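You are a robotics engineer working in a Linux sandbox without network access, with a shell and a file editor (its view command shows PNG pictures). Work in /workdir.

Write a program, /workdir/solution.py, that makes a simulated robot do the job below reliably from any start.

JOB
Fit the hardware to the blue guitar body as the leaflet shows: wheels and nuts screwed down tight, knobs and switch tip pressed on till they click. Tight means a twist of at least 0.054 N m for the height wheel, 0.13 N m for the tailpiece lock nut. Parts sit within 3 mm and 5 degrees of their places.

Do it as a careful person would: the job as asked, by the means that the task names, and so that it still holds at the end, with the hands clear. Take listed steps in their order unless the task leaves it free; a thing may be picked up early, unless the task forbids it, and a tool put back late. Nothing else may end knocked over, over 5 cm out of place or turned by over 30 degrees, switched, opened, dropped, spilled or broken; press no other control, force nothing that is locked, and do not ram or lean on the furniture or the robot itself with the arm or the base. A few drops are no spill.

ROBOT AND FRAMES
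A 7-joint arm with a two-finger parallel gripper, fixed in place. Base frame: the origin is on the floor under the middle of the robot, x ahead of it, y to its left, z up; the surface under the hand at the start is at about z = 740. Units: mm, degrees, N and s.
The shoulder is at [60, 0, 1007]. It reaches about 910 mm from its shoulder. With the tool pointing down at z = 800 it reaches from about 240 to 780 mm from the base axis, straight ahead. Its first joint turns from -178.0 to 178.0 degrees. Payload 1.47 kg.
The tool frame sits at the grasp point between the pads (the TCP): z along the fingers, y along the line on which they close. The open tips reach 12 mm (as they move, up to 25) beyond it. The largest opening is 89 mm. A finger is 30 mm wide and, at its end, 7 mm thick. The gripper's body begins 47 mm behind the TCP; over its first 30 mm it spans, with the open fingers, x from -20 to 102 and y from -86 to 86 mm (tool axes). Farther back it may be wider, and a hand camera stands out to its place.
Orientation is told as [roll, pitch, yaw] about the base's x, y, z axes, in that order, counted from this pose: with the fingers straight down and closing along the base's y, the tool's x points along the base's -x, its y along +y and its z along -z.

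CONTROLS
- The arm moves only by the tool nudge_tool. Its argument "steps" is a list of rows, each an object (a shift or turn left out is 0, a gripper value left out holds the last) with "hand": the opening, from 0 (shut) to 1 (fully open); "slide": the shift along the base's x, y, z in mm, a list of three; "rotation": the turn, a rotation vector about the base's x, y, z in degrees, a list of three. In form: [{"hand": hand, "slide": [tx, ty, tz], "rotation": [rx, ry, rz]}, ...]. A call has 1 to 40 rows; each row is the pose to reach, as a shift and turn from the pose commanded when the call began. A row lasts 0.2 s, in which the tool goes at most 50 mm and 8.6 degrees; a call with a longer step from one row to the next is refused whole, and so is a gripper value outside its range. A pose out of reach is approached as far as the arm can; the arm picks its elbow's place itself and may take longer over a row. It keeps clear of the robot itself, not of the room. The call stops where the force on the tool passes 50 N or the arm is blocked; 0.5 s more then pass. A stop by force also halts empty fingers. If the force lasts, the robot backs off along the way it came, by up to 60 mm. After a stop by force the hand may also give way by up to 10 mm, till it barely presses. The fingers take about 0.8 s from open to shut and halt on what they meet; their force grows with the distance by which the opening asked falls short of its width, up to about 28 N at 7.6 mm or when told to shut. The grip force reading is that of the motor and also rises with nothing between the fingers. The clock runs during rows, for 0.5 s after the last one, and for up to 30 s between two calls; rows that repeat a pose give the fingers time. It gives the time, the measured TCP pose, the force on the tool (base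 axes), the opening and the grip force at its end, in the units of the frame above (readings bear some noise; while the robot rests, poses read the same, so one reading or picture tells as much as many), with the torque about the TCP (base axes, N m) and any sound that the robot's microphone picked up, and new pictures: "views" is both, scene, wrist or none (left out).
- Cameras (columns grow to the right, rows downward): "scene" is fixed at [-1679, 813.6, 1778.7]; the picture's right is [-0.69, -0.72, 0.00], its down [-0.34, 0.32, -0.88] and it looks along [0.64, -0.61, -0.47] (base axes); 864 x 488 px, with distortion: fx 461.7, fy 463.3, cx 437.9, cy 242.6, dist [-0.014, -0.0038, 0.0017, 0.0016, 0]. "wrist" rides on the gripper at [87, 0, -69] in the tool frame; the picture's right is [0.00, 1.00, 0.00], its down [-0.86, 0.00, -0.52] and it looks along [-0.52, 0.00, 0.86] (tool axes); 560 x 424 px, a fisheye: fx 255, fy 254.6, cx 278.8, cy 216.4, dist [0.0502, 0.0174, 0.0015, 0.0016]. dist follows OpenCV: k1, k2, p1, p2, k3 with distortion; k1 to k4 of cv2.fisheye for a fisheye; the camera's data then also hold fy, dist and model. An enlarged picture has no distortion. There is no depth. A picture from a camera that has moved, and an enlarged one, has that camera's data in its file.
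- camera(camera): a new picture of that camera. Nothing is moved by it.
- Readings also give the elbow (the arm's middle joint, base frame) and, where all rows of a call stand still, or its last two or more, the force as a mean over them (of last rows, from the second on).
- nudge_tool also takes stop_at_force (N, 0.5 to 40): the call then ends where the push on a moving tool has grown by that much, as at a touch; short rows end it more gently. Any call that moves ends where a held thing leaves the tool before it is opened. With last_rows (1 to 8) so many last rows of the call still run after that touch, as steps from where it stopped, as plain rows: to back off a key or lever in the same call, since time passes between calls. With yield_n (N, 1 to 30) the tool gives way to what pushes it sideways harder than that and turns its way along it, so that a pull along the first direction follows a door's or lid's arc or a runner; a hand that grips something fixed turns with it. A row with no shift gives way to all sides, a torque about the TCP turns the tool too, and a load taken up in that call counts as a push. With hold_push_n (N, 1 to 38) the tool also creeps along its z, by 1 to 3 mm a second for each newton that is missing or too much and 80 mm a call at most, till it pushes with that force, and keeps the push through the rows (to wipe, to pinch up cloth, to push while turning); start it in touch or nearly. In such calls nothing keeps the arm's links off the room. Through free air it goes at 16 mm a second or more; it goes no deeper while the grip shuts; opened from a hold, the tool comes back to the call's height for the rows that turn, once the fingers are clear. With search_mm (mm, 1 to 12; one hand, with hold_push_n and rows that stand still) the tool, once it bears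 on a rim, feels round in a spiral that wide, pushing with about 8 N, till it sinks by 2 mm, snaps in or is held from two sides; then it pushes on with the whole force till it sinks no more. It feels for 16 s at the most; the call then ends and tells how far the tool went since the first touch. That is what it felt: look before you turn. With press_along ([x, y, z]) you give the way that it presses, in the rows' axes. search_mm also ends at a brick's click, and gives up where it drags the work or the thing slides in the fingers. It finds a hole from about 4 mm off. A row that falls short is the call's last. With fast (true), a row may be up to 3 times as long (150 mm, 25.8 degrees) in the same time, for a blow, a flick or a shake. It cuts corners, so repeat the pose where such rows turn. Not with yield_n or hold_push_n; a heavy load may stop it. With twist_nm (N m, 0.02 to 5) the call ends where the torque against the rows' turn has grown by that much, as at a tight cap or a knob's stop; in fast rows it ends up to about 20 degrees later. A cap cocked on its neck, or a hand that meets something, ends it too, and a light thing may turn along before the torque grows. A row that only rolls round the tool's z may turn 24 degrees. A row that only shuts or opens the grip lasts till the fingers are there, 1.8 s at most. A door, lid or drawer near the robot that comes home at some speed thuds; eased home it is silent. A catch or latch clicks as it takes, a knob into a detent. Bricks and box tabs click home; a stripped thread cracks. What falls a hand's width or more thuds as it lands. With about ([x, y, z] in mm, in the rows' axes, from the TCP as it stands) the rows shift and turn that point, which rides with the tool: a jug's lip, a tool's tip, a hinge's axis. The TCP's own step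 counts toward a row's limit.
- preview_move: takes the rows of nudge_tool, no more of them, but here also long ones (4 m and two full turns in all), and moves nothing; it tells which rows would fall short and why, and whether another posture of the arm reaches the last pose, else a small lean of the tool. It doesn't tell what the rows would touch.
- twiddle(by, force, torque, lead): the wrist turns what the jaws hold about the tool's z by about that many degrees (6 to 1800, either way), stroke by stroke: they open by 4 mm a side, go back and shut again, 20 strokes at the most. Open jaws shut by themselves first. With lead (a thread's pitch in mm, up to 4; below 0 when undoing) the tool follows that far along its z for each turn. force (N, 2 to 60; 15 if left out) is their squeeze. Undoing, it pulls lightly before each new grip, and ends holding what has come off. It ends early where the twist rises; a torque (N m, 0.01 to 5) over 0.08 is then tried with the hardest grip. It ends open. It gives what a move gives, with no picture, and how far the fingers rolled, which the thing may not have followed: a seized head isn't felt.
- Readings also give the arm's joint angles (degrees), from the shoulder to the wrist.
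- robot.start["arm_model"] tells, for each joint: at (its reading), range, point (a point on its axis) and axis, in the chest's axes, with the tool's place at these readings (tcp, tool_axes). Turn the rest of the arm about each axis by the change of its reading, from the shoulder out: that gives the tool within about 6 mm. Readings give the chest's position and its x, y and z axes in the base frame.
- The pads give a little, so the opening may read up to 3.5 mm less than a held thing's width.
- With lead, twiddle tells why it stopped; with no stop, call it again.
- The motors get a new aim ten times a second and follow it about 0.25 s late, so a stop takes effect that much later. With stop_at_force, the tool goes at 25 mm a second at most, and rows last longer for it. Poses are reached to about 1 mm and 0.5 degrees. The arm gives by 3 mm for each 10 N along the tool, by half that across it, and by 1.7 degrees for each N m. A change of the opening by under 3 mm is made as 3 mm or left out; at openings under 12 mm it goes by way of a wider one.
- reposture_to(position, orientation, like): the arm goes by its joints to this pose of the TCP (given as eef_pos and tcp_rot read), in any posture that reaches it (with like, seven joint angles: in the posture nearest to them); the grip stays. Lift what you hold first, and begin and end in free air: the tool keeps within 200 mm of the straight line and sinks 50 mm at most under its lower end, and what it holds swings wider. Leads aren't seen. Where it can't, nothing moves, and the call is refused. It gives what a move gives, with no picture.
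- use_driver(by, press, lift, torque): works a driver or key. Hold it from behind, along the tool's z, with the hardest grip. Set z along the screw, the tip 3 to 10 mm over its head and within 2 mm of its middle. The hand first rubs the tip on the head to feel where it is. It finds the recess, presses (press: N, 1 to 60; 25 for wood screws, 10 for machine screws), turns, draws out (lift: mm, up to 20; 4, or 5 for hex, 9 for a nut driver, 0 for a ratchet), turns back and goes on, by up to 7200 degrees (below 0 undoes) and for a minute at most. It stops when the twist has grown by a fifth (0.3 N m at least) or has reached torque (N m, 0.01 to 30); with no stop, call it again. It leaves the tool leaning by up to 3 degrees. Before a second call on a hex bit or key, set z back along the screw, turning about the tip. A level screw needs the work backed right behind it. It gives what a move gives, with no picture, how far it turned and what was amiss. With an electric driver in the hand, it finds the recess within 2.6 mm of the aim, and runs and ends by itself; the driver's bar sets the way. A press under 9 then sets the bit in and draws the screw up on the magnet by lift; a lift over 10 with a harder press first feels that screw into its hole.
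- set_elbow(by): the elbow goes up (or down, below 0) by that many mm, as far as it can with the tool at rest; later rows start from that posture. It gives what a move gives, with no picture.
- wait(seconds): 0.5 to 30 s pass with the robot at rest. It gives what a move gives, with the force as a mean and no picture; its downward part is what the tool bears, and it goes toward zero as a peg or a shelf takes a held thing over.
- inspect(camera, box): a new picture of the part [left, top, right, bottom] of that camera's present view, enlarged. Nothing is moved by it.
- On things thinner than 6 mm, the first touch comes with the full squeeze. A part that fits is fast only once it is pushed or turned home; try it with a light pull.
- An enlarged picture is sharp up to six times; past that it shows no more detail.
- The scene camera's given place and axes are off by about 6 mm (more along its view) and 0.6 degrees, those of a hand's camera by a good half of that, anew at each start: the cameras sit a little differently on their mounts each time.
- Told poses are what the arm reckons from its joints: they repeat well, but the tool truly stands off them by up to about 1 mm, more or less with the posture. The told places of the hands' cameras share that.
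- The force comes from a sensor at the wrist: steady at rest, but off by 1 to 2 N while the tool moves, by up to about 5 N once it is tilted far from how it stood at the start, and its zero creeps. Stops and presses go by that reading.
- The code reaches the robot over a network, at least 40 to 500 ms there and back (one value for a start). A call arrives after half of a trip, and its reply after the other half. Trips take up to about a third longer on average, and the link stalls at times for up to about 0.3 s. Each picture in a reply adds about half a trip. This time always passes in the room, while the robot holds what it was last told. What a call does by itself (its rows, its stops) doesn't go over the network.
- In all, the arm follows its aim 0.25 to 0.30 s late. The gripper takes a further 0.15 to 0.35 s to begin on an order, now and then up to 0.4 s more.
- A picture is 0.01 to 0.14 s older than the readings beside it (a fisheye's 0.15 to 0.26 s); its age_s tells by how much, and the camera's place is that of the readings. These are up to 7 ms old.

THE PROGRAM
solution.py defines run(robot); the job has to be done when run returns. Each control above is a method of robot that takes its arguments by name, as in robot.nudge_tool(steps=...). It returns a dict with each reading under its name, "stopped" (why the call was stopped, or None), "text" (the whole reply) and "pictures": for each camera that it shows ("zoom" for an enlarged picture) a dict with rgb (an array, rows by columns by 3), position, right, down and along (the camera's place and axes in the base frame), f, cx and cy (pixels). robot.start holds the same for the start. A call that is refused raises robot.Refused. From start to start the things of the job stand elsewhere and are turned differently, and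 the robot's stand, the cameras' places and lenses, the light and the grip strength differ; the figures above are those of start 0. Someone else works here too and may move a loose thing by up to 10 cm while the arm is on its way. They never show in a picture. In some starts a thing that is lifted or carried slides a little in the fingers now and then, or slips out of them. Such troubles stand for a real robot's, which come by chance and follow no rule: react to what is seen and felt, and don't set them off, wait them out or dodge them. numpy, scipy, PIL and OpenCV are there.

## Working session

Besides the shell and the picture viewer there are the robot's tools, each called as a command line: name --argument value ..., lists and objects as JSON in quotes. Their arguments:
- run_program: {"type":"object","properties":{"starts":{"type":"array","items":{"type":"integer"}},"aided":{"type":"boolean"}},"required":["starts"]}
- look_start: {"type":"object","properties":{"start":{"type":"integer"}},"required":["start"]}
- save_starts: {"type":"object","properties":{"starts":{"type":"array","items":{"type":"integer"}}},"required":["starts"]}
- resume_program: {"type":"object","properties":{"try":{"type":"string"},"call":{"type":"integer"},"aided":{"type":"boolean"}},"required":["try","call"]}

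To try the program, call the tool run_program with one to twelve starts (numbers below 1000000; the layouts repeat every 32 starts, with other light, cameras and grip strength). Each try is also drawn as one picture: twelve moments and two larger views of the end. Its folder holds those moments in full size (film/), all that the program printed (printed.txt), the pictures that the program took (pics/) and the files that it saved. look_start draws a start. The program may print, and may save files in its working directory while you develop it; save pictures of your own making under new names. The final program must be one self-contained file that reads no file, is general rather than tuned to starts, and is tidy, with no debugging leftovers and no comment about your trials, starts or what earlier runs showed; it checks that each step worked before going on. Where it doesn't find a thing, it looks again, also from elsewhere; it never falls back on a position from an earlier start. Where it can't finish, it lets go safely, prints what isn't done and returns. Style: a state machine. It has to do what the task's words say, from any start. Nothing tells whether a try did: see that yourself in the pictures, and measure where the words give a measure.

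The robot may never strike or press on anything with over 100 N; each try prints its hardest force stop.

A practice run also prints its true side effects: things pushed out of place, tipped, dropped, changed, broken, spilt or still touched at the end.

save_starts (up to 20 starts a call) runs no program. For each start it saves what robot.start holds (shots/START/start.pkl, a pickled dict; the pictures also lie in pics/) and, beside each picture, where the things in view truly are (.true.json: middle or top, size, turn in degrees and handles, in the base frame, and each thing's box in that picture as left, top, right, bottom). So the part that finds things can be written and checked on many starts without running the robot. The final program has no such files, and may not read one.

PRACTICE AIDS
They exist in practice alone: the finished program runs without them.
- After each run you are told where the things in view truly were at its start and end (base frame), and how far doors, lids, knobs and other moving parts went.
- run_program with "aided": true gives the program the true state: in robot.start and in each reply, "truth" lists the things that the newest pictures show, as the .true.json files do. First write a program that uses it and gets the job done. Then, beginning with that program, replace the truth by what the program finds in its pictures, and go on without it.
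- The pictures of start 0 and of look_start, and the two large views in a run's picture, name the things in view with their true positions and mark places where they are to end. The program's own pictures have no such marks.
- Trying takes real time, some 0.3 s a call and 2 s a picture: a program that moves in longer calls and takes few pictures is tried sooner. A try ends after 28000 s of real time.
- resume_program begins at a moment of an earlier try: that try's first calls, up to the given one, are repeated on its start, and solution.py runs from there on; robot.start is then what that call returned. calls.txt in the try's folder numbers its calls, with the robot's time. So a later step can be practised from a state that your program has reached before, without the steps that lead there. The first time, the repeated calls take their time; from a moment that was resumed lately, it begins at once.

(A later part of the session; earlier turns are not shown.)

```bash
cd /workdir && cat src/a_geom.py src/b_shape.py src/d_parts.py
```

```text
import collections
import contextlib
import enum
import functools
import itertools
import math
from typing import NamedTuple

import cv2
import numpy as np
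from scipy.spatial import ConvexHull
from scipy.spatial.transform import Rotation

# ---------------------------------------------------------------- geometry

X, Y, Z = np.eye(3)


def unit(v):
    v = np.asarray(v, float)
    return v / (np.linalg.norm(v, axis=-1, keepdims=True) + 1e-12)


def spin(vector):
    """Rotation matrix of a rotation vector in radians."""
    return cv2.Rodrigues(np.asarray(vector, float))[0]


def turn(axis, degrees):
    return spin(unit(axis) * math.radians(degrees))


def turn_vector(R):
    """Rotation vector of a matrix, in degrees."""
    return Rotation.from_matrix(R).as_rotvec(degrees=True)


def angle(a, b):
    return math.degrees(math.acos(np.clip(unit(a) @ unit(b), -1, 1)))


def swing(a, b):
    """The shortest rotation that takes direction a to direction b."""
    axis = np.cross(a, b)
    if np.linalg.norm(axis) < 1e-9:
        axis = np.cross(a, X if abs(unit(a)[0]) < 0.9 else Y)
    return turn(axis, angle(a, b))


def bearing(v):
    return math.degrees(math.atan2(v[1], v[0]))


def heading(degrees):
    return np.array([math.cos(math.radians(degrees)), math.sin(math.radians(degrees)), 0.0])


def wrap(degrees):
    return (degrees + 180) % 360 - 180


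def plan_distance(a, b):
    return np.linalg.norm((np.asarray(a) - b)[..., :2], axis=-1)


class Pose:
    """A rigid placement: axes R and origin p."""

    def __init__(self, p=(0, 0, 0), R=np.eye(3)):
        self.p, self.R = np.array(p, float), np.array(R, float)

    def __matmul__(self, other):
        if isinstance(other, Pose):
            return Pose(self.R @ other.p + self.p, self.R @ other.R)
        return np.asarray(other, float) @ self.R.T + self.p

    def inverse(self):
        return Pose(-self.R.T @ self.p, self.R.T)

    def local(self, points):
        return (np.asarray(points, float) - self.p) @ self.R

    def shifted(self, by):
        return Pose(self.p + by, self.R)

    def turned(self, R, about):
        return Pose(about + R @ (self.p - about), R @ self.R)

    @property
    def axis(self):
        return self.R[:, 2]


# ---------------------------------------------------------------- shapes


class Edges:
    """Points on a shape's edges, with tangents and the normals of the two faces that meet there.

    Each shows where it is part of the outline; one with a crease weight also shows on the inside.
    """

    def __init__(self, rows):
        self.rows = rows = np.asarray(rows, float).reshape(-1, 13)
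        self.point, self.tangent = rows[:, 0:3], rows[:, 3:6]
        self.face1, self.face2, self.crease = rows[:, 6:9], rows[:, 9:12], rows[:, 12]

    def __add__(self, other):
        return Edges(np.vstack([self.rows, other.rows]))

    def placed(self, pose):
        turned = [v @ pose.R.T for v in (self.tangent, self.face1, self.face2)]
        return Edges(np.column_stack([pose @ self.point, *turned, self.crease]))


def rounded_path(half, sides):
    """Points round a rectangle (which may shrink to a line or a point), with outward normals."""
    angles = (np.arange(sides) * 360 / sides).reshape(4, -1)
    points, normals = [], []
    for quarter, sign in zip(angles, ((1, 1), (-1, 1), (-1, -1), (1, -1))):
        for a in [*quarter, quarter[0] + 90]:
            points.append([sign[0] * half[0], sign[1] * half[1], 0.0])
            normals.append(heading(a))
    return np.array(points), np.array(normals)


def swept_edges(path, normals, profile, pitch, upright=0.0):
    """Edges of a profile of (offset, height, crease) points swept round a closed path."""
    rings = [path + r * normals + z * Z for r, z, _ in profile]
    along = np.roll(rings[int(np.argmax([r for r, _, _ in profile]))], -1, 0)
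    along = along - rings[int(np.argmax([r for r, _, _ in profile]))]
    keep = np.linalg.norm(along, axis=1) > 1e-6
    outward = unit(np.cross(along[keep], Z))
    slopes = [(0.0, -1.0)] + [unit([b[1] - a[1], a[0] - b[0]]) for a, b in zip(profile, profile[1:])] + [(0.0, 1.0)]
    faces = [outward * nr + nz * Z for nr, nz in slopes]
    rows = []
    for k, ring in enumerate(rings):
        start, step = ring[keep], np.roll(ring, -1, 0)[keep] - ring[keep]
        ends = np.cumsum(np.linalg.norm(step, axis=1))
        count = max(12, int(ends[-1] / pitch))
        for s in (np.arange(count) + 0.5) * ends[-1] / count:
            i = int(np.searchsorted(ends, s))
            at = start[i] + step[i] - unit(step[i]) * (ends[i] - s)
            rows.append([*at, *unit(step[i]), *faces[k][i], *faces[k + 1][i], profile[k][2]])
        if k + 1 < len(rings) and profile[k + 1][1] != profile[k][1]:
            rise = rings[k + 1][keep] - start
            count = int(np.linalg.norm(rise[0]) / pitch + 0.3)
            for i in range(len(start)):
                for s in (np.arange(count) + 0.5) / max(count, 1):
                    rows.append([*(start[i] + s * rise[i]), *unit(rise[i]), *faces[k + 1][i], *faces[k + 1][i - 1], upright])
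    return Edges(rows)


def marking(at, radius, half=(0, 0), facing=1, pitch=1.2, weight=1.0):
    """A closed line drawn on a flat face that looks up (facing 1) or down (-1)."""
    edges = swept_edges(*rounded_path(half, 32), [(radius, 0, weight)], pitch).placed(Pose(at))
    edges.face1[:] = edges.face2[:] = facing * Z
    return edges


class Solid:
    """A profile of (radius, height, crease) points swept round a rectangle of the given half sizes."""

    def __init__(self, profile, half=(0, 0), at=(0, 0, 0), sides=32):
        self.profile, self.half, self.at, self.sides = profile, np.array(half, float), np.array(at, float), sides
        self.radii, self.heights = np.array(profile, float)[:, :2].T

    def edges(self, pitch):
        return swept_edges(*rounded_path(self.half, self.sides), self.profile, pitch).placed(Pose(self.at))

    def distance(self, points):
        """About how far points lie outside (below 0: inside)."""
        q = points - self.at
        over = np.abs(q[..., :2]) - self.half
        side = np.linalg.norm(np.maximum(over, 0), axis=-1) + np.minimum(over.max(-1), 0)
        side = side - np.interp(q[..., 2], self.heights, self.radii)
        end = np.maximum(self.heights[0] - q[..., 2], q[..., 2] - self.heights[-1])
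        return np.hypot(np.maximum(side, 0), np.maximum(end, 0)) + np.minimum(np.maximum(side, end), 0)

    def hull(self):
        path, normals = rounded_path(self.half, 24)
        return np.vstack([path + r * normals + z * Z for r, z, _ in self.profile]) + self.at


def block(low, high):
    low, high = np.array(low, float), np.array(high, float)
    return Solid([(0.01, low[2], 1), (0.01, high[2], 1)], (high - low)[:2] / 2, [*(low + high)[:2] / 2, 0])


# ---------------------------------------------------------------- the things of the job (mm)

BODY_OUTLINE = [
    (210, -6), (208, 50), (202, 78), (192, 102), (177, 123), (158, 138), (138, 148), (117, 154), (90, 154), (66, 150),
    (49, 144), (28, 133), (-13, 112), (-30, 105), (-48, 103), (-61, 106), (-102, 122), (-124, 126), (-145, 127),
    (-165, 126), (-188, 118), (-196, 110), (-204, 98), (-206, 90), (-204, 78), (-192, 66), (-171, 56), (-162, 49),
    (-155, 40), (-150, 28), (-143, 27), (-143, -27), (-148, -28), (-145, -48), (-146, -56), (-150, -62), (-165, -76),
    (-170, -86), (-169, -96), (-164, -106), (-156, -114), (-146, -118), (-132, -120), (-112, -121), (-83, -117),
    (-37, -105), (-25, -104), (-17, -106), (0, -112), (26, -131), (44, -142), (70, -152), (96, -156), (119, -156),
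    (144, -151), (162, -142), (177, -128), (192, -106), (202, -79), (208, -50)]
BODY_HEIGHT = 44.0
BOARD_HALF, BOARD_HEIGHT, BOARD_RIM = (450.0, 175.0), 13.0, 4.0
BENCH_FRONT, BENCH_HALF = -210.0, 645.0
CAVITY_HALF, CAVITY_DEPTH = (19.85, 35.85), 17.0

# Places on the body: from the middle of its top, towards the tail and away from the knobs.
NECK_CAVITY, BRIDGE_CAVITY, SWITCH = (-91, 0), (11, 0), (-111, 84)
POSTS, STUDS = [(55, 37), (55, -37)], [(99, 41), (99, -41)]
INNER_POTS, OUTER_POTS = [(71, -88), (123, -76)], [(101, -128), (153, -112)]

POST = [Solid([(2, 0, 0), (2, 18, 0.3), (1, 19, 1)])]
STUD = [Solid([(3, 0, 0), (3, 25, 0.3), (2, 26, 1)])]
POT = [Solid([(3, 2, 0), (3, 10.1, 1), (2.17, 11, 1)])]
LEVER = [Solid([(6, 0, 0), (6, 5, 0.5), (5, 6, 1)]), Solid([(3.6, 6, 0), (3.6, 11.5, 1)]),
         Solid([(1.75, 11.5, 0), (1.75, 21.4, 0.3), (1.16, 22, 1)])]
FITTINGS = ([(at, POST) for at in POSTS] + [(at, STUD) for at in STUDS]
            + [(at, POT) for at in INNER_POTS + OUTER_POTS] + [(SWITCH, LEVER)])

GREY, CREAM, YELLOW = (-1, 0.23), (-1, 0.45), (0.23, 1)


def joined(list_of_edges):
    return sum(list_of_edges[1:], list_of_edges[0])


class Kind:
    """A kind of part: its solids about its foot's middle, the lines drawn on it, and how it is held.

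    pitch: spacing of its edge points; tint: how much redder than blue it may look;
    waist: height at which the jaws meet it; tips: height of the finger tips when it is held upright;
    beneath: solids that do not show from above.
    """

    def __init__(self, name, solids, marks, pitch, waist, tips, tint=GREY, beneath=()):
        self.name, self.pitch, self.waist, self.tips, self.tint = name, pitch, waist, tips, tint
        self.solids = [*solids, *beneath]
        self.edges = joined([s.edges(pitch) for s in solids] + marks)
        self.hull = np.vstack([s.hull() for s in self.solids])
        self.half, self.height = self.hull[:, :2].max(0), self.hull[:, 2].max()
        self.middle = Z * self.height / 2
        self.radius = np.linalg.norm(self.hull - self.middle, axis=1).max()
        self.round = not solids[0].half.any()

    def distance(self, points):
        return np.min([s.distance(points) for s in self.solids], 0)


def eased(radius, height, edge, half):
    """A solid whose upper and lower edges are rounded."""
    lower = [(radius - edge + 0.01, 0, 0), (radius - 0.3 * edge, 0.3 * edge, 0.4), (radius, edge, 0)]
    return Solid(lower + [(r, height - z, crease) for r, z, crease in lower[::-1]], half, sides=16)


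def bore(radius, height=0.0, y=0.0):
    """The mouth of a hole, in a part's foot or at a height in its top."""
    return marking((0, y, height), radius, facing=1 if height else -1, pitch=0.8 if y == 0 else 1.2)


def bores(spacing, radius, height):
    return [bore(radius, z, y) for y in (-spacing, spacing) for z in (0, height)]


def knob(name, tint):
    return Kind(name, [Solid([(12.5, 0, 1), (11.9, 12.5, 0.4), (10.6, 14, 0.4)])],
                [marking((0, 0, 14.2), 7), bore(3.3)], 1.3, 6.5, 3.0, tint)


def humbucker(name, tint):
    poles = [marking((x, y, 26.5), 2.3) for x in (-9, 9) for y in range(-25, 26, 10)]
    return Kind(name, [eased(2.2, 26.2, 2.2, (16.75, 32.75))], poles, 2.0, 13, 15, tint)


SADDLES = [Solid([(0.1, 10.1, 0), (0.1, 13.3, 0.7)], (1.2, 4.1), (0, 10.4 * (i - 2.5), 0), 4) for i in range(6)]
SPACER = Kind("spacer", [Solid([(6.5, 0, 1), (6.5, 7.6, 1)])], [bore(3.3), bore(3.3, 7.6)], 0.9, 3.8, 1.0)
WHEEL = Kind("height wheel", [Solid([(8.85, 2.5, 1), (8.85, 6.8, 1)])], [bore(4.5), bore(2.3), bore(2.3, 6.8)],
             1.0, 4.6, 1.3, YELLOW, beneath=[Solid([(4.5, 0, 1), (4.5, 2.5, 0)])])
TAILPIECE = Kind("tailpiece", [eased(8.9, 11, 1.0, (0, 41))], bores(41, 3.8, 11), 2.0, 5.5, 1.5)
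BRIDGE = Kind("bridge", [eased(6.4, 10.1, 0.7, (0, 36.6)), *SADDLES], bores(37, 2.6, 10.1), 1.8, 5, 1.3)
NUT = Kind("lock nut", [Solid([(8.35, 0, 1), (8.35, 9, 0.5), (7.7, 9.1, 0), (7.6, 10.3, 0), (7, 11, 1)])],
           [bore(3.2)], 1.0, 4.8, 2.2)
BLACK_HUMBUCKER, GOLD_HUMBUCKER = humbucker("black humbucker", GREY), humbucker("gold humbucker", YELLOW)
PICKUP_RING = Kind("pickup ring", [Solid([(2, 0, 1), (2, 6.7, 1)], (21, 43.5))],
                   [marking((0, 0, z), 0.01, (19.5, 35.4), 1 if z else -1, 2.0) for z in (0, 6.7)], 2.0, 3.3, 0.8, CREAM)
AMBER_KNOB, BLACK_KNOB = knob("amber knob", YELLOW), knob("black knob", GREY)
SWITCH_RING = Kind("switch ring", [Solid([(17, 0, 0.3), (17, 1.6, 1)])], [bore(6.5), bore(6.5, 1.6)], 1.5, 0.8, -2.0, CREAM)
SWITCH_TIP = Kind("switch tip", [Solid([(3.85, 0, 1), (5, 11.2, 0), (4, 14.8, 0), (1.8, 16, 0)])],
                  [bore(2.1)], 0.7, 9.5, 4.0, CREAM)
TIP_LYING_HEIGHT, TIP_LYING_TILT = 4.8, 88.7

# Kinds of the same shape, and the kinds that are the same either way up.
SHAPES = [[SPACER], [WHEEL], [NUT], [SWITCH_TIP], [SWITCH_RING], [AMBER_KNOB, BLACK_KNOB],
          [TAILPIECE], [BRIDGE], [PICKUP_RING], [GOLD_HUMBUCKER, BLACK_HUMBUCKER]]
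REVERSIBLE = [SPACER, TAILPIECE, PICKUP_RING, SWITCH_RING]


class Step(NamedTuple):
    """A part's place, and the heights of its foot over the body: clear of its pin or rim, caught on it, and home.

    snug: the height to which it slides, if it has to be screwed (with a lead, to a torque) or pressed from there.
    """
    kind: Kind
    at: tuple
    clear: float
    caught: float
    home: float
    snug: float = None
    lead: float = 0.0
    torque: float = 0.0
    clicks: bool = False


# In the leaflet's order.
STEPS = [*(Step(SPACER, at, 26, 23.5, 0) for at in STUDS),
         *(Step(WHEEL, at, 19, 16.5, 0, snug=2.5, lead=0.7, torque=0.054) for at in POSTS),
         Step(TAILPIECE, (99, 0), 26, 23, 7.6),
         Step(BRIDGE, (55, 0), 19, 16, 6.8),
         *(Step(NUT, at, 26, 25.1, 18.5, snug=24.5, lead=1.0, torque=0.13) for at in STUDS),
         Step(BLACK_HUMBUCKER, BRIDGE_CAVITY, 0, -3.5, -15.8),
         Step(GOLD_HUMBUCKER, NECK_CAVITY, 0, -3.5, -15.8),
         *(Step(PICKUP_RING, at, 10.4, 7, 0) for at in (BRIDGE_CAVITY, NECK_CAVITY)),
         *(Step(AMBER_KNOB, at, 11, 8.5, 2.6, snug=3.6, clicks=True) for at in INNER_POTS),
         *(Step(BLACK_KNOB, at, 11, 8.5, 2.6, snug=3.6, clicks=True) for at in OUTER_POTS),
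         Step(SWITCH_RING, SWITCH, 6, 4, 0),
         Step(SWITCH_TIP, SWITCH, 22, 19.5, 12, snug=17, clicks=True)]

# The work board's stands: place, the parts that wait on them, and the stand itself.
STAND_HEIGHT = 8.0
PEG = [Solid([(5, 0, 0), (5, 8, 1)]), Solid([(2, 8, 0), (2, 12, 1)])]
RAILS = [block((-19, y - 3, 0), (19, y + 3, 8)) for y in (-41, 41)]
STANDS = [((275, -125), WHEEL, PEG), ((330, -125), WHEEL, PEG), ((275, -68), SPACER, PEG), ((330, -68), SPACER, PEG),
          ((400, -100), SWITCH_RING, [Solid([(11, 0, 0), (11, 8, 1)]), Solid([(5.5, 8, 0), (5.5, 12, 1)])]),
          ((400, -25), None, [Solid([(6, 0, 0), (6, 8, 1)]), Solid([(1.5, 8, 0), (1.5, 12, 1)])]),
          ((-325, 0), PICKUP_RING, RAILS), ((-405, 0), PICKUP_RING, RAILS)]


def body_edges():
    """Edges of the bare body: its outline, and its exact features."""
    path = np.column_stack([BODY_OUTLINE, np.zeros(len(BODY_OUTLINE))])
    outline = swept_edges(path, 0 * path, [(0, -BODY_HEIGHT, 0), (0, -1.5, 1)], 5.0)
    cavities = [marking((*at, -0.15), 0.5, np.subtract(CAVITY_HALF, 0.5), pitch=2.0) for at in (NECK_CAVITY, BRIDGE_CAVITY)]
    fittings = [s.edges(1.0).placed(Pose((*at, 0))) for at, solids in FITTINGS for s in solids]
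    return outline, joined(cavities + fittings)


OUTLINE_EDGES, EXACT_EDGES = body_edges()
BOARD_EDGES = (Solid([(0.01, -BOARD_HEIGHT, 1), (0.01, 0, 1)], BOARD_HALF, sides=4).edges(2.0)
               + marking((0, 0, 0), 0.01, np.subtract(BOARD_HALF, BOARD_RIM), pitch=2.0))
```

```bash
cd /workdir && cat src/c_vision.py src/e_arm.py
```

```text
# ---------------------------------------------------------------- pictures and edge fitting


def sample(image, uv):
    """Values of an image at an array of pixel positions."""
    flat = np.asarray(uv, np.float32).reshape(-1, 2)
    padded = np.vstack([flat, np.zeros((-len(flat) % 512 + 512, 2), np.float32)]).reshape(-1, 512, 2)
    values = cv2.remap(image, padded, None, cv2.INTER_LINEAR, borderMode=cv2.BORDER_CONSTANT)
    return values.reshape(-1, *image.shape[2:])[:len(flat)].reshape(*uv.shape[:-1], *image.shape[2:])


class View:
    """An enlarged picture (a pinhole one) with its camera, and where its edges are."""

    def __init__(self, picture, seat, mount, opening):
        self.rgb = np.ascontiguousarray(picture["rgb"])
        self.f, self.centre = picture["f"], np.array([picture["cx"], picture["cy"]])
        axes = np.array([picture["right"], picture["down"], picture["along"]]).T
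        self.told = Pose(picture["position"], Rotation.from_matrix(axes).as_matrix())
        self.camera, self.tool, self.opening = self.told @ mount, self.told @ seat.inverse(), opening
        self.tensors = {}

    def project(self, points):
        q = self.camera.local(points)
        return self.centre + self.f * q[..., :2] / np.maximum(q[..., 2:], 1.0)

    def on_level(self, uv, z):
        """Where the rays through pixels meet the level z."""
        flat = (np.asarray(uv, float) - self.centre) / self.f
        rays = np.concatenate([flat, np.ones_like(flat[..., :1])], -1) @ self.camera.R.T
        return self.camera.p + rays * (z - self.camera.p[2]) / np.minimum(rays[..., 2:], -1e-3)

    def scale(self, point):
        """Pixels for each millimetre at a point."""
        return self.f / max(self.camera.local(point)[2], 1.0)

    def shows(self, uv):
        return ((uv > 3) & (uv < np.subtract(self.rgb.shape[1::-1], 4))).all(-1)

    def behind_hand(self, points):
        return behind_hand(self.tool.local(points), self.tool.local(self.camera.p), self.opening)

    def tensor(self, blur):
        """Colour gradients as (xx - yy, 2 xy), in units of the weakest edge that counts."""
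        if blur not in self.tensors:
            image = cv2.GaussianBlur(np.sqrt(self.rgb.astype(np.float32) + 12), (0, 0), blur)
            gx, gy = (cv2.Sobel(image, cv2.CV_32F, *d) * blur / 8 for d in ((1, 0), (0, 1)))
            floor = 3.0 * math.sqrt(np.percentile((gx * gx + gy * gy).sum(2)[::3, ::3], 35)) + 0.1
            self.tensors[blur] = np.dstack([(gx * gx - gy * gy).sum(2), 2 * (gx * gy).sum(2)]) / floor ** 2
        return self.tensors[blur]

    def contrast(self, uv, normal, blur):
        """Strength of the edge across the given normals at pixels."""
        t = sample(self.tensor(blur), uv)
        nx, ny = normal[..., 0], normal[..., 1]
        along = t[..., 0] * (nx * nx - ny * ny) + t[..., 1] * 2 * nx * ny
        return np.sqrt(np.maximum(3 * along - 2 * np.hypot(t[..., 0], t[..., 1]), 0))


def projected_edges(edges, pose, view):
    """The edge points that would show if nothing stood before them, with their pixels, normals there and weights."""
    sight = unit(pose.local(view.camera.p) - edges.point)
    a, b, end_on = (np.einsum("ij,ij->i", sight, v) for v in (edges.face1, edges.face2, edges.tangent))
    weight = np.where(a * b < 0, 1.0, edges.crease * (np.minimum(a, b) > 0.12)) * (np.abs(end_on) < 0.96)
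    index = np.flatnonzero(weight)
    points = pose @ edges.point[index]
    uv = view.project(points)
    along = view.project(points + 0.2 * edges.tangent[index] @ pose.R.T) - uv
    return points, uv, unit(along[:, ::-1] * [1, -1]), weight[index]


def match_edges(edges, pose, view, reach, hidden=None, shift=(0, 0)):
    """For each edge point that shows: where it is, its normal in the picture, and the way to the best edge near it."""
    points, uv, normal, weight = projected_edges(edges, pose, view)
    uv = uv + shift
    keep = view.shows(uv)
    if hidden is not None and keep.any():
        keep[keep] = ~hidden(points[keep], view)
    points, uv, normal, weight = points[keep], uv[keep], normal[keep], weight[keep]
    scale = view.scale(points.mean(0)) if len(points) else 1.0
    span = max(reach * scale, 2.5)
    blur = 1.2 if span < 14 else 2.4
    steps = np.linspace(-span, span, 2 * int(span / blur * 1.3 + 1) + 1)
    strength = view.contrast(uv[:, None] + steps[:, None] * normal[:, None], normal[:, None], blur)
    left, mid, right = strength[:, :-2], strength[:, 1:-1], strength[:, 2:]
    merit = (mid >= left) * (mid > right) * mid ** 2 / (mid ** 2 + 1.5) * (1 + 0.1 * np.log1p(mid))
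    merit *= 1 - 0.6 * np.abs(steps[1:-1]) / span
    rows, best = np.arange(len(points)), merit.argmax(1)
    l, m, r = left[rows, best], mid[rows, best], right[rows, best]
    gap = steps[best + 1] + (steps[1] - steps[0]) * np.clip(0.5 * (l - r) / (l - 2 * m + r - 1e-9), -0.5, 0.5)
    found = (merit[rows, best] > 0) * m ** 2 / (m ** 2 + 1.5)
    return points, normal, gap, found, weight, scale


def edge_equations(points, normal, view, about):
    """How each gap closes as the shape moves (shift, turn about a point) and as the camera does."""
    q = view.camera.local(points)
    pull = np.column_stack([normal, -(normal * q[:, :2]).sum(1) / q[:, 2]]) * view.f / q[:, 2:]
    world = pull @ view.camera.R.T
    return np.hstack([world, np.cross(points - about, world)]), -np.hstack([pull, np.cross(q, pull)])


def trust(gap, found, weight, reach, scale):
    """Weights of matched edges, such that stray ones count for little."""
    spread = max(0.35 * reach * scale, 0.7)
    return weight * found / (1 + (gap / spread) ** 2) ** 2 / spread ** 2


def fit_pose(edges, pose, views, reaches, slack, hidden=None, axes=np.eye(3)):
    """Moves a shape till its edges lie on those in the views.

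    slack: how far (mm along, degrees about the given axes) the shape is thought to be from where it starts.
    """
    prior, both = pose, np.kron(np.eye(2), axes)
    stiffness = both @ np.diag(8 / np.r_[slack[:3], np.radians(slack[3:])] ** 2) @ both.T
    for reach in reaches:
        H, g = stiffness.copy(), stiffness @ np.r_[prior.p - pose.p, np.radians(turn_vector(prior.R @ pose.R.T))]
        for view in views:
            points, normal, gap, found, weight, scale = match_edges(edges, pose, view, reach, hidden)
            J = edge_equations(points, normal, view, pose.p)[0]
            w = trust(gap, found, weight, reach, scale)
            H += J.T @ (J * w[:, None])
            g += J.T @ (w * gap)
        step = np.linalg.solve(H, g)
        pose = Pose(pose.p + step[:3], spin(step[3:]) @ pose.R)
    return pose


def agreement(edges, pose, views, hidden=None, within=0.3):
    """The share of a shape's visible edges that the views show, and how many points that rests on."""
    good = total = 0.0
    for view in views:
        _, _, gap, found, weight, scale = match_edges(edges, pose, view, 3 * within, hidden)
        good += (weight * np.minimum(1.25 * found, 1) / (1 + (gap / max(within * scale, 1.0)) ** 4)).sum()
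        total += weight.sum()
    return good / (total + 5), total


class EdgeMap:
    """Where a view has edges in each of eight directions, in hundredths on a coarse grid. Known edges count neither way."""

    EVEN = 0.45

    def __init__(self, view, cell, span, known=()):
        self.view, self.cell, self.span = view, cell, span
        t = view.tensor(1.2)
        size = 2 * np.hypot(t[..., 0], t[..., 1])
        maps = []
        for a in np.arange(8) * np.pi / 4:
            power = np.maximum(3 * (t[..., 0] * math.cos(a) + t[..., 1] * math.sin(a)) - size, 0)
            found = cv2.dilate(power / (power + 1.5), np.ones((cell + 1,) * 2, np.uint8))[::cell, ::cell]
            maps.append(cv2.GaussianBlur(found, (0, 0), 0.6) - self.EVEN)
        self.maps = np.rint(100 * np.array(maps)).astype(np.int8)
        for edges, pose in known:
            self.discount(edges, pose)
        padded = np.pad(self.maps, ((0, 0), (2 * span,) * 2, (2 * span,) * 2))
        self.windows = np.lib.stride_tricks.sliding_window_view(padded, (2 * span + 1,) * 2, (1, 2))

    def places(self, edges, pose, border):
        """Direction, row, column and weight of the edge points that face the view and lie in it or its border."""
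        points, uv, normal, weight = projected_edges(edges, pose, self.view)
        column, row = np.rint(uv / self.cell).astype(int).T + border
        keep = (np.minimum(row, column) >= 0) & (row < self.maps.shape[1] + 2 * border) & (column < self.maps.shape[2] + 2 * border)
        direction = np.rint(np.arctan2(normal[:, 1], normal[:, 0]) * 8 / np.pi).astype(int) % 8
        return direction[keep], row[keep], column[keep], weight[keep], points[keep]

    def discount(self, edges, pose):
        direction, row, column, _, points = self.places(edges, pose, 0)
        if len(points):
            mask = np.zeros(self.maps.shape, np.uint8)
            for nearby in (-1, 0, 1):
                mask[(direction + nearby) % 8, row, column] = 1
            radius = 1 + round(2.0 * self.view.scale(points.mean(0)) / self.cell)
            mask = np.array([cv2.dilate(m, np.ones((2 * radius + 1,) * 2, np.uint8)) for m in mask])
            self.maps[mask > 0] = np.minimum(self.maps[mask > 0], 0)

    def scores(self, edges, pose, hidden=None):
        """How well a shape's edges are met, for each shift by whole cells."""
        direction, row, column, weight, points = self.places(edges, pose, self.span)
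        if hidden is not None:
            weight = weight * ~hidden(points, self.view)
        return np.einsum("i,ijk->jk", weight.astype(np.float32), self.windows[direction, row, column])

    def best_shift(self, edges, pose, hidden=None):
        """The shift in pixels that lays a shape best on the edges."""
        scores = self.scores(edges, pose, hidden)
        return (np.array(np.unravel_index(scores.argmax(), scores.shape))[::-1] - self.span) * self.cell


# ---------------------------------------------------------------- the arm and its hand

FINGERS_DOWN = np.diag([-1.0, 1.0, -1.0])
FULL_OPENING = 88.9
PAD_SETBACK = 1.5


def tip_reach(opening):
    """How far the finger tips stand beyond the TCP; they swing on links."""
    return math.sqrt(55.0 ** 2 - (opening / 2 - 9) ** 2) - 29.9


def hand_axes(yaw, lean=(0, 0, 0)):
    """Tool axes with the camera's side towards a bearing, then leaned by a rotation vector in degrees."""
    return spin(np.radians(lean)) @ turn(Z, yaw + 180) @ FINGERS_DOWN


def yaw_and_lean(R):
    lean = swing(-Z, R[:, 2])
    return bearing(lean.T @ R[:, 0]), turn_vector(lean)


def hand_boxes(opening):
    """The hand as boxes (low corner, high corner) in tool axes: each finger from its tip up, then the rest."""
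    tip, y = tip_reach(opening), opening / 2
    finger = [((-15, y, tip - 40), (15, y + 2, tip - PAD_SETBACK)), ((-16, y + 2, tip - 42), (16, y + 7, tip)),
              ((-9, y + 7, tip - 36), (9, y + 14, tip - 6.5)), ((-18, y + 1, tip - 54), (18, y + 24, tip - 36)),
              ((-18, min(y + 1, 12), -77), (18, y + 41, tip - 50))]
    mirrored = [((low[0], -high[1], low[2]), (high[0], -low[1], high[2])) for low, high in finger]
    rest = [((-20, -48, -77), (102, 48, -47)), ((-54, -58, -150), (106, 58, -77)), ((-46, -46, -290), (46, 46, -150))]
    return np.array(finger + mirrored + rest, float)


def behind_hand(points, eye, opening):
    """Which points (tool axes) the fingers or the palm hide from an eye."""
    boxes = np.vstack([hand_boxes(opening)[:10], [((-20, -48, -77), (20, 48, -47))]])
    rays = (points - eye)[..., None, :]
    rays = np.where(np.abs(rays) < 1e-9, 1e-9, rays)
    a, b = (boxes[:, 0] - eye) / rays, (boxes[:, 1] - eye) / rays
    enter, leave = np.minimum(a, b).max(-1), np.maximum(a, b).min(-1)
    return ((enter < leave) & (enter < 1) & (leave > 0)).any(-1)


def finger_edges(opening):
    """The sides of the finger ends as the hand's camera sees them, in tool axes."""
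    tip, rows = tip_reach(opening), []
    for side in (1, -1):
        for x, y, low, high in ((15, 6.8, -10, -3), (-15, 0.2, -28, -4)):
            faces = (X, side * Y) if x > 0 else (-X, -side * Y)
            rows += [[x, side * (opening / 2 + y), tip + z, *Z, *faces[0], *faces[1], 0] for z in np.linspace(low, high, 15)]
    return Edges(rows)


def box_points(low, high, spacing):
    """Points on the faces of a box."""
    ticks = [np.linspace(a, b, int((b - a) / spacing) + 2) for a, b in zip(low, high)]
    grid = np.stack(np.meshgrid(*ticks), -1).reshape(-1, 3)
    return grid[(np.isclose(grid, low) | np.isclose(grid, high)).any(1)]


@functools.lru_cache(maxsize=None)
def hand_points(opening):
    """Points on the finger ends, and points on the rest of the hand."""
    boxes = hand_boxes(opening)
    ends = [0, 1, 2, 5, 6, 7]
    return (np.vstack([box_points(*boxes[i], 3.5) for i in ends]),
            np.vstack([box_points(*box, 14) for i, box in enumerate(boxes) if i not in ends]))


class Trouble(Exception):
    """A step did not work as planned."""


class Arm:
    """Moves the tool, and knows which poses the joints allow."""

    def __init__(self, robot):
        self.robot = robot
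        model = robot.start["arm_model"]
        chest = Pose(robot.start["chest position"], np.array(robot.start["chest axes"]).T)
        self.zero, self.limits = np.array(model["at"]), np.array(model["range"])
        self.points, self.axes = chest @ np.array(model["point"]), unit(np.array(model["axis"]) @ chest.R.T)
        self.shoulder = self.points[1]
        self.bias, self.clicks = np.zeros(3), 0
        self.note(robot.start, Pose())
        self.home = self.tool

    def note(self, reply, aim):
        """Takes in a reply. The tool lands within a millimetre of its aim; a larger gap means that the aim has moved."""
        axes = Rotation.from_euler("xyz", reply["tcp_rot"], degrees=True).as_matrix() @ FINGERS_DOWN
        self.tool = Pose(reply["eef_pos"] - self.bias, axes)
        shift, twist = self.tool.p - aim.p, turn_vector(axes @ aim.R.T)
        shift *= np.where(np.abs(shift) > 1.1, 1, 0.2)
        twist *= 1 if np.abs(twist).max() > 0.7 else 0.2
        self.aim = Pose(aim.p + shift, spin(np.radians(twist)) @ aim.R)
        self.joints = np.array(reply["joint angles"])
        self.opening, self.squeeze = reply["gripper_width"], reply["finger_force"]
        self.force, self.torque = np.array(reply["contact_force"]), np.array(reply["wrist_torque"])
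        self.stopped = reply["stopped"]
        self.clicks += any(line.startswith("heard") and ("snap" in line or "click" in line) for line in reply["text"].splitlines())

    def chain(self, joints):
        """The tool's pose, and the joints' points and axes, at given readings."""
        link, points, axes = Pose(), [], []
        for point, axis, change in zip(self.points, self.axes, np.radians(joints - self.zero)):
            points.append(link @ point)
            axes.append(link.R @ axis)
            R = spin(axis * change)
            link = link @ Pose(point - R @ point, R)
        return link @ self.home, np.array(points), np.array(axes)

    def azimuth(self, point):
        return bearing(point - self.shoulder)

    def roll_of(self, pose):
        """About the last joint's reading for a pose."""
        return wrap(self.azimuth(pose.p - 247 * pose.axis) - yaw_and_lean(pose.R)[0])

    def posture(self, pose, margin=6.0):
        """Joint readings for a pose with the elbow up and room to spare, or None."""
        if np.linalg.norm(pose.p - 247 * pose.axis - self.shoulder) > 725:
            return None
        q = np.array([self.azimuth(pose.p - 247 * pose.axis), 0, 0, 105, 0, 75, self.roll_of(pose)], float)
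        freedom = np.array([1, 1, 0.02, 1, 1, 1, 1])
        for _ in range(25):
            tool, points, axes = self.chain(q)
            error = np.r_[pose.p - tool.p, 200 * cv2.Rodrigues(pose.R @ tool.R.T)[0].ravel()]
            if np.linalg.norm(error) < 1:
                spare = np.minimum(q - self.limits[:, 0], self.limits[:, 1] - q).min()
                bent = np.linalg.norm(points[5] - self.shoulder) < 641
                return q if spare > margin and bent and q[5] > 12 else None
            J = np.vstack([np.cross(axes, tool.p - points).T, 200 * axes.T])
            step = np.degrees(freedom * (J.T @ np.linalg.solve(J * freedom @ J.T + 50 * np.eye(6), error)))
            q += step * min(1, 25 / np.abs(step).max())
        return None

    def between(self, start, end, share):
        """A pose on the straight way between two, turning the way that the last joint allows."""
        (yaw0, lean0), (yaw1, lean1) = yaw_and_lean(start.R), yaw_and_lean(end.R)
        sweep = wrap(self.azimuth(end.p - 247 * end.axis) - self.azimuth(start.p - 247 * start.axis))
        near = self.joints[6] if start is self.aim else 0
        twist = sweep - self.roll_of(end) + near + wrap(self.roll_of(start) - near)
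        if abs(wrap(yaw1 - yaw0)) < 15:
            twist = wrap(yaw1 - yaw0)
        return Pose(start.p + share * (end.p - start.p), hand_axes(yaw0 + share * twist, lean0 + share * (lean1 - lean0)))

    def way(self, poses, stride=40.0):
        """Poses a row apart that lead from the tool through the given ones."""
        rows = [self.aim]
        for end in poses:
            start = rows[-1]
            fine = [self.between(start, end, share) for share in np.linspace(0, 1, 5)]
            turned = sum(np.linalg.norm(turn_vector(b.R @ a.R.T)) for a, b in zip(fine, fine[1:]))
            count = math.ceil(max(np.linalg.norm(end.p - start.p) / stride, turned / 7.5, 1))
            rows += [self.between(start, end, (i + 1) / count) for i in range(count)]
        return rows[1:]

    def send(self, poses, opening=None, **options):
        """One call, with a row for each pose."""
        start = self.aim
        rows = [{"slide": (pose.p - start.p).tolist(), "rotation": turn_vector(pose.R @ start.R.T).tolist()} for pose in poses]
        if opening is not None:
            rows[0]["hand"] = float(np.clip(opening / FULL_OPENING, 0, 1))
        self.note(self.robot.nudge_tool(steps=rows, **options), poses[-1])

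    def move(self, *poses, opening=None, stride=40.0):
        """Goes through poses in free air."""
        left = self.way(poses, stride)
        while left:
            count = 1
            while count < min(len(left), 39) and np.linalg.norm(turn_vector(left[count].R @ self.aim.R.T)) < 170:
                count += 1
            goal = left[count - 1]
            self.send(left[:count] + [goal], opening)
            if self.stopped or np.linalg.norm(self.tool.p - goal.p) > 8 or np.linalg.norm(turn_vector(self.tool.R @ goal.R.T)) > 5:
                raise Trouble(f"the arm did not get where it was sent ({self.stopped})")
            left, opening = left[count:], None

    def raise_elbow(self):
        """Rolls of the tool make the elbow sink sideways; this brings it back up."""
        upright = self.posture(self.tool, 0)
        if upright is not None and np.abs(self.joints - upright)[[2, 4]].max() > 20:
            self.note(self.robot.set_elbow(by=300), self.aim)

    def untangle(self):
        """Brings the joints back to their usual posture, well above the bench, if they have strayed from it."""
        self.raise_elbow()
        high = Pose([*self.tool.p[:2], max(self.tool.p[2], self.shoulder[2] - 40)], self.tool.R)
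        usual = self.posture(self.tool, 0)
        if usual is None or np.abs(self.joints - usual).max() > 45:
            self.send(self.way([high])[:40])
            azimuth = self.azimuth(self.tool.p)
            rest = Pose(self.shoulder + 400 * heading(azimuth) + 60 * Z, hand_axes(azimuth))
            reply = self.robot.reposture_to(position=(rest.p + self.bias).tolist(), orientation=[0, 0, wrap(azimuth + 180)],
                                            like=self.posture(rest, 0).tolist())
            self.note(reply, rest)

    def grip(self, opening):
        self.send([self.aim] * 3, opening)

    def feel(self, shift, force, stride=1.0, twist=0.0, about=None):
        """Moves by a shift till something pushes back; tells whether it did. twist: degrees about an upright through a point."""
        count = int(np.clip(math.ceil(np.linalg.norm(shift) / stride), 1, 40))
        shares = (np.arange(count) + 1) / count
        about = self.aim.p if about is None else about
        self.send([self.aim.turned(turn(Z, twist * s), about).shifted(shift * s) for s in shares], stop_at_force=force)
        return bool(self.stopped)

    def twiddle(self, **options):
        """Turns what the jaws hold; tells how many degrees the fingers rolled."""
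        reply = self.robot.twiddle(**options)
        self.note(reply, self.aim)
        return abs(reply["fingers rolled"])

    def pull_tight(self):
        """Shuts the jaws, rolls them clockwise and opens them again. Tells the twist that was held against them."""
        opening, slack, twists = self.opening, [self.torque[2]], []
        self.grip(0)
        for _ in range(4):
            self.send([self.aim.turned(turn(-Z, degrees), self.aim.p) for degrees in (2, 4, 6, 8)])
            twists.append(self.torque[2])
        self.grip(opening)
        note("pull", slack, self.torque[2], twists, self.squeeze)  # DEV
        return np.mean(sorted(twists)[-2:]) - np.mean([*slack, self.torque[2]])
```

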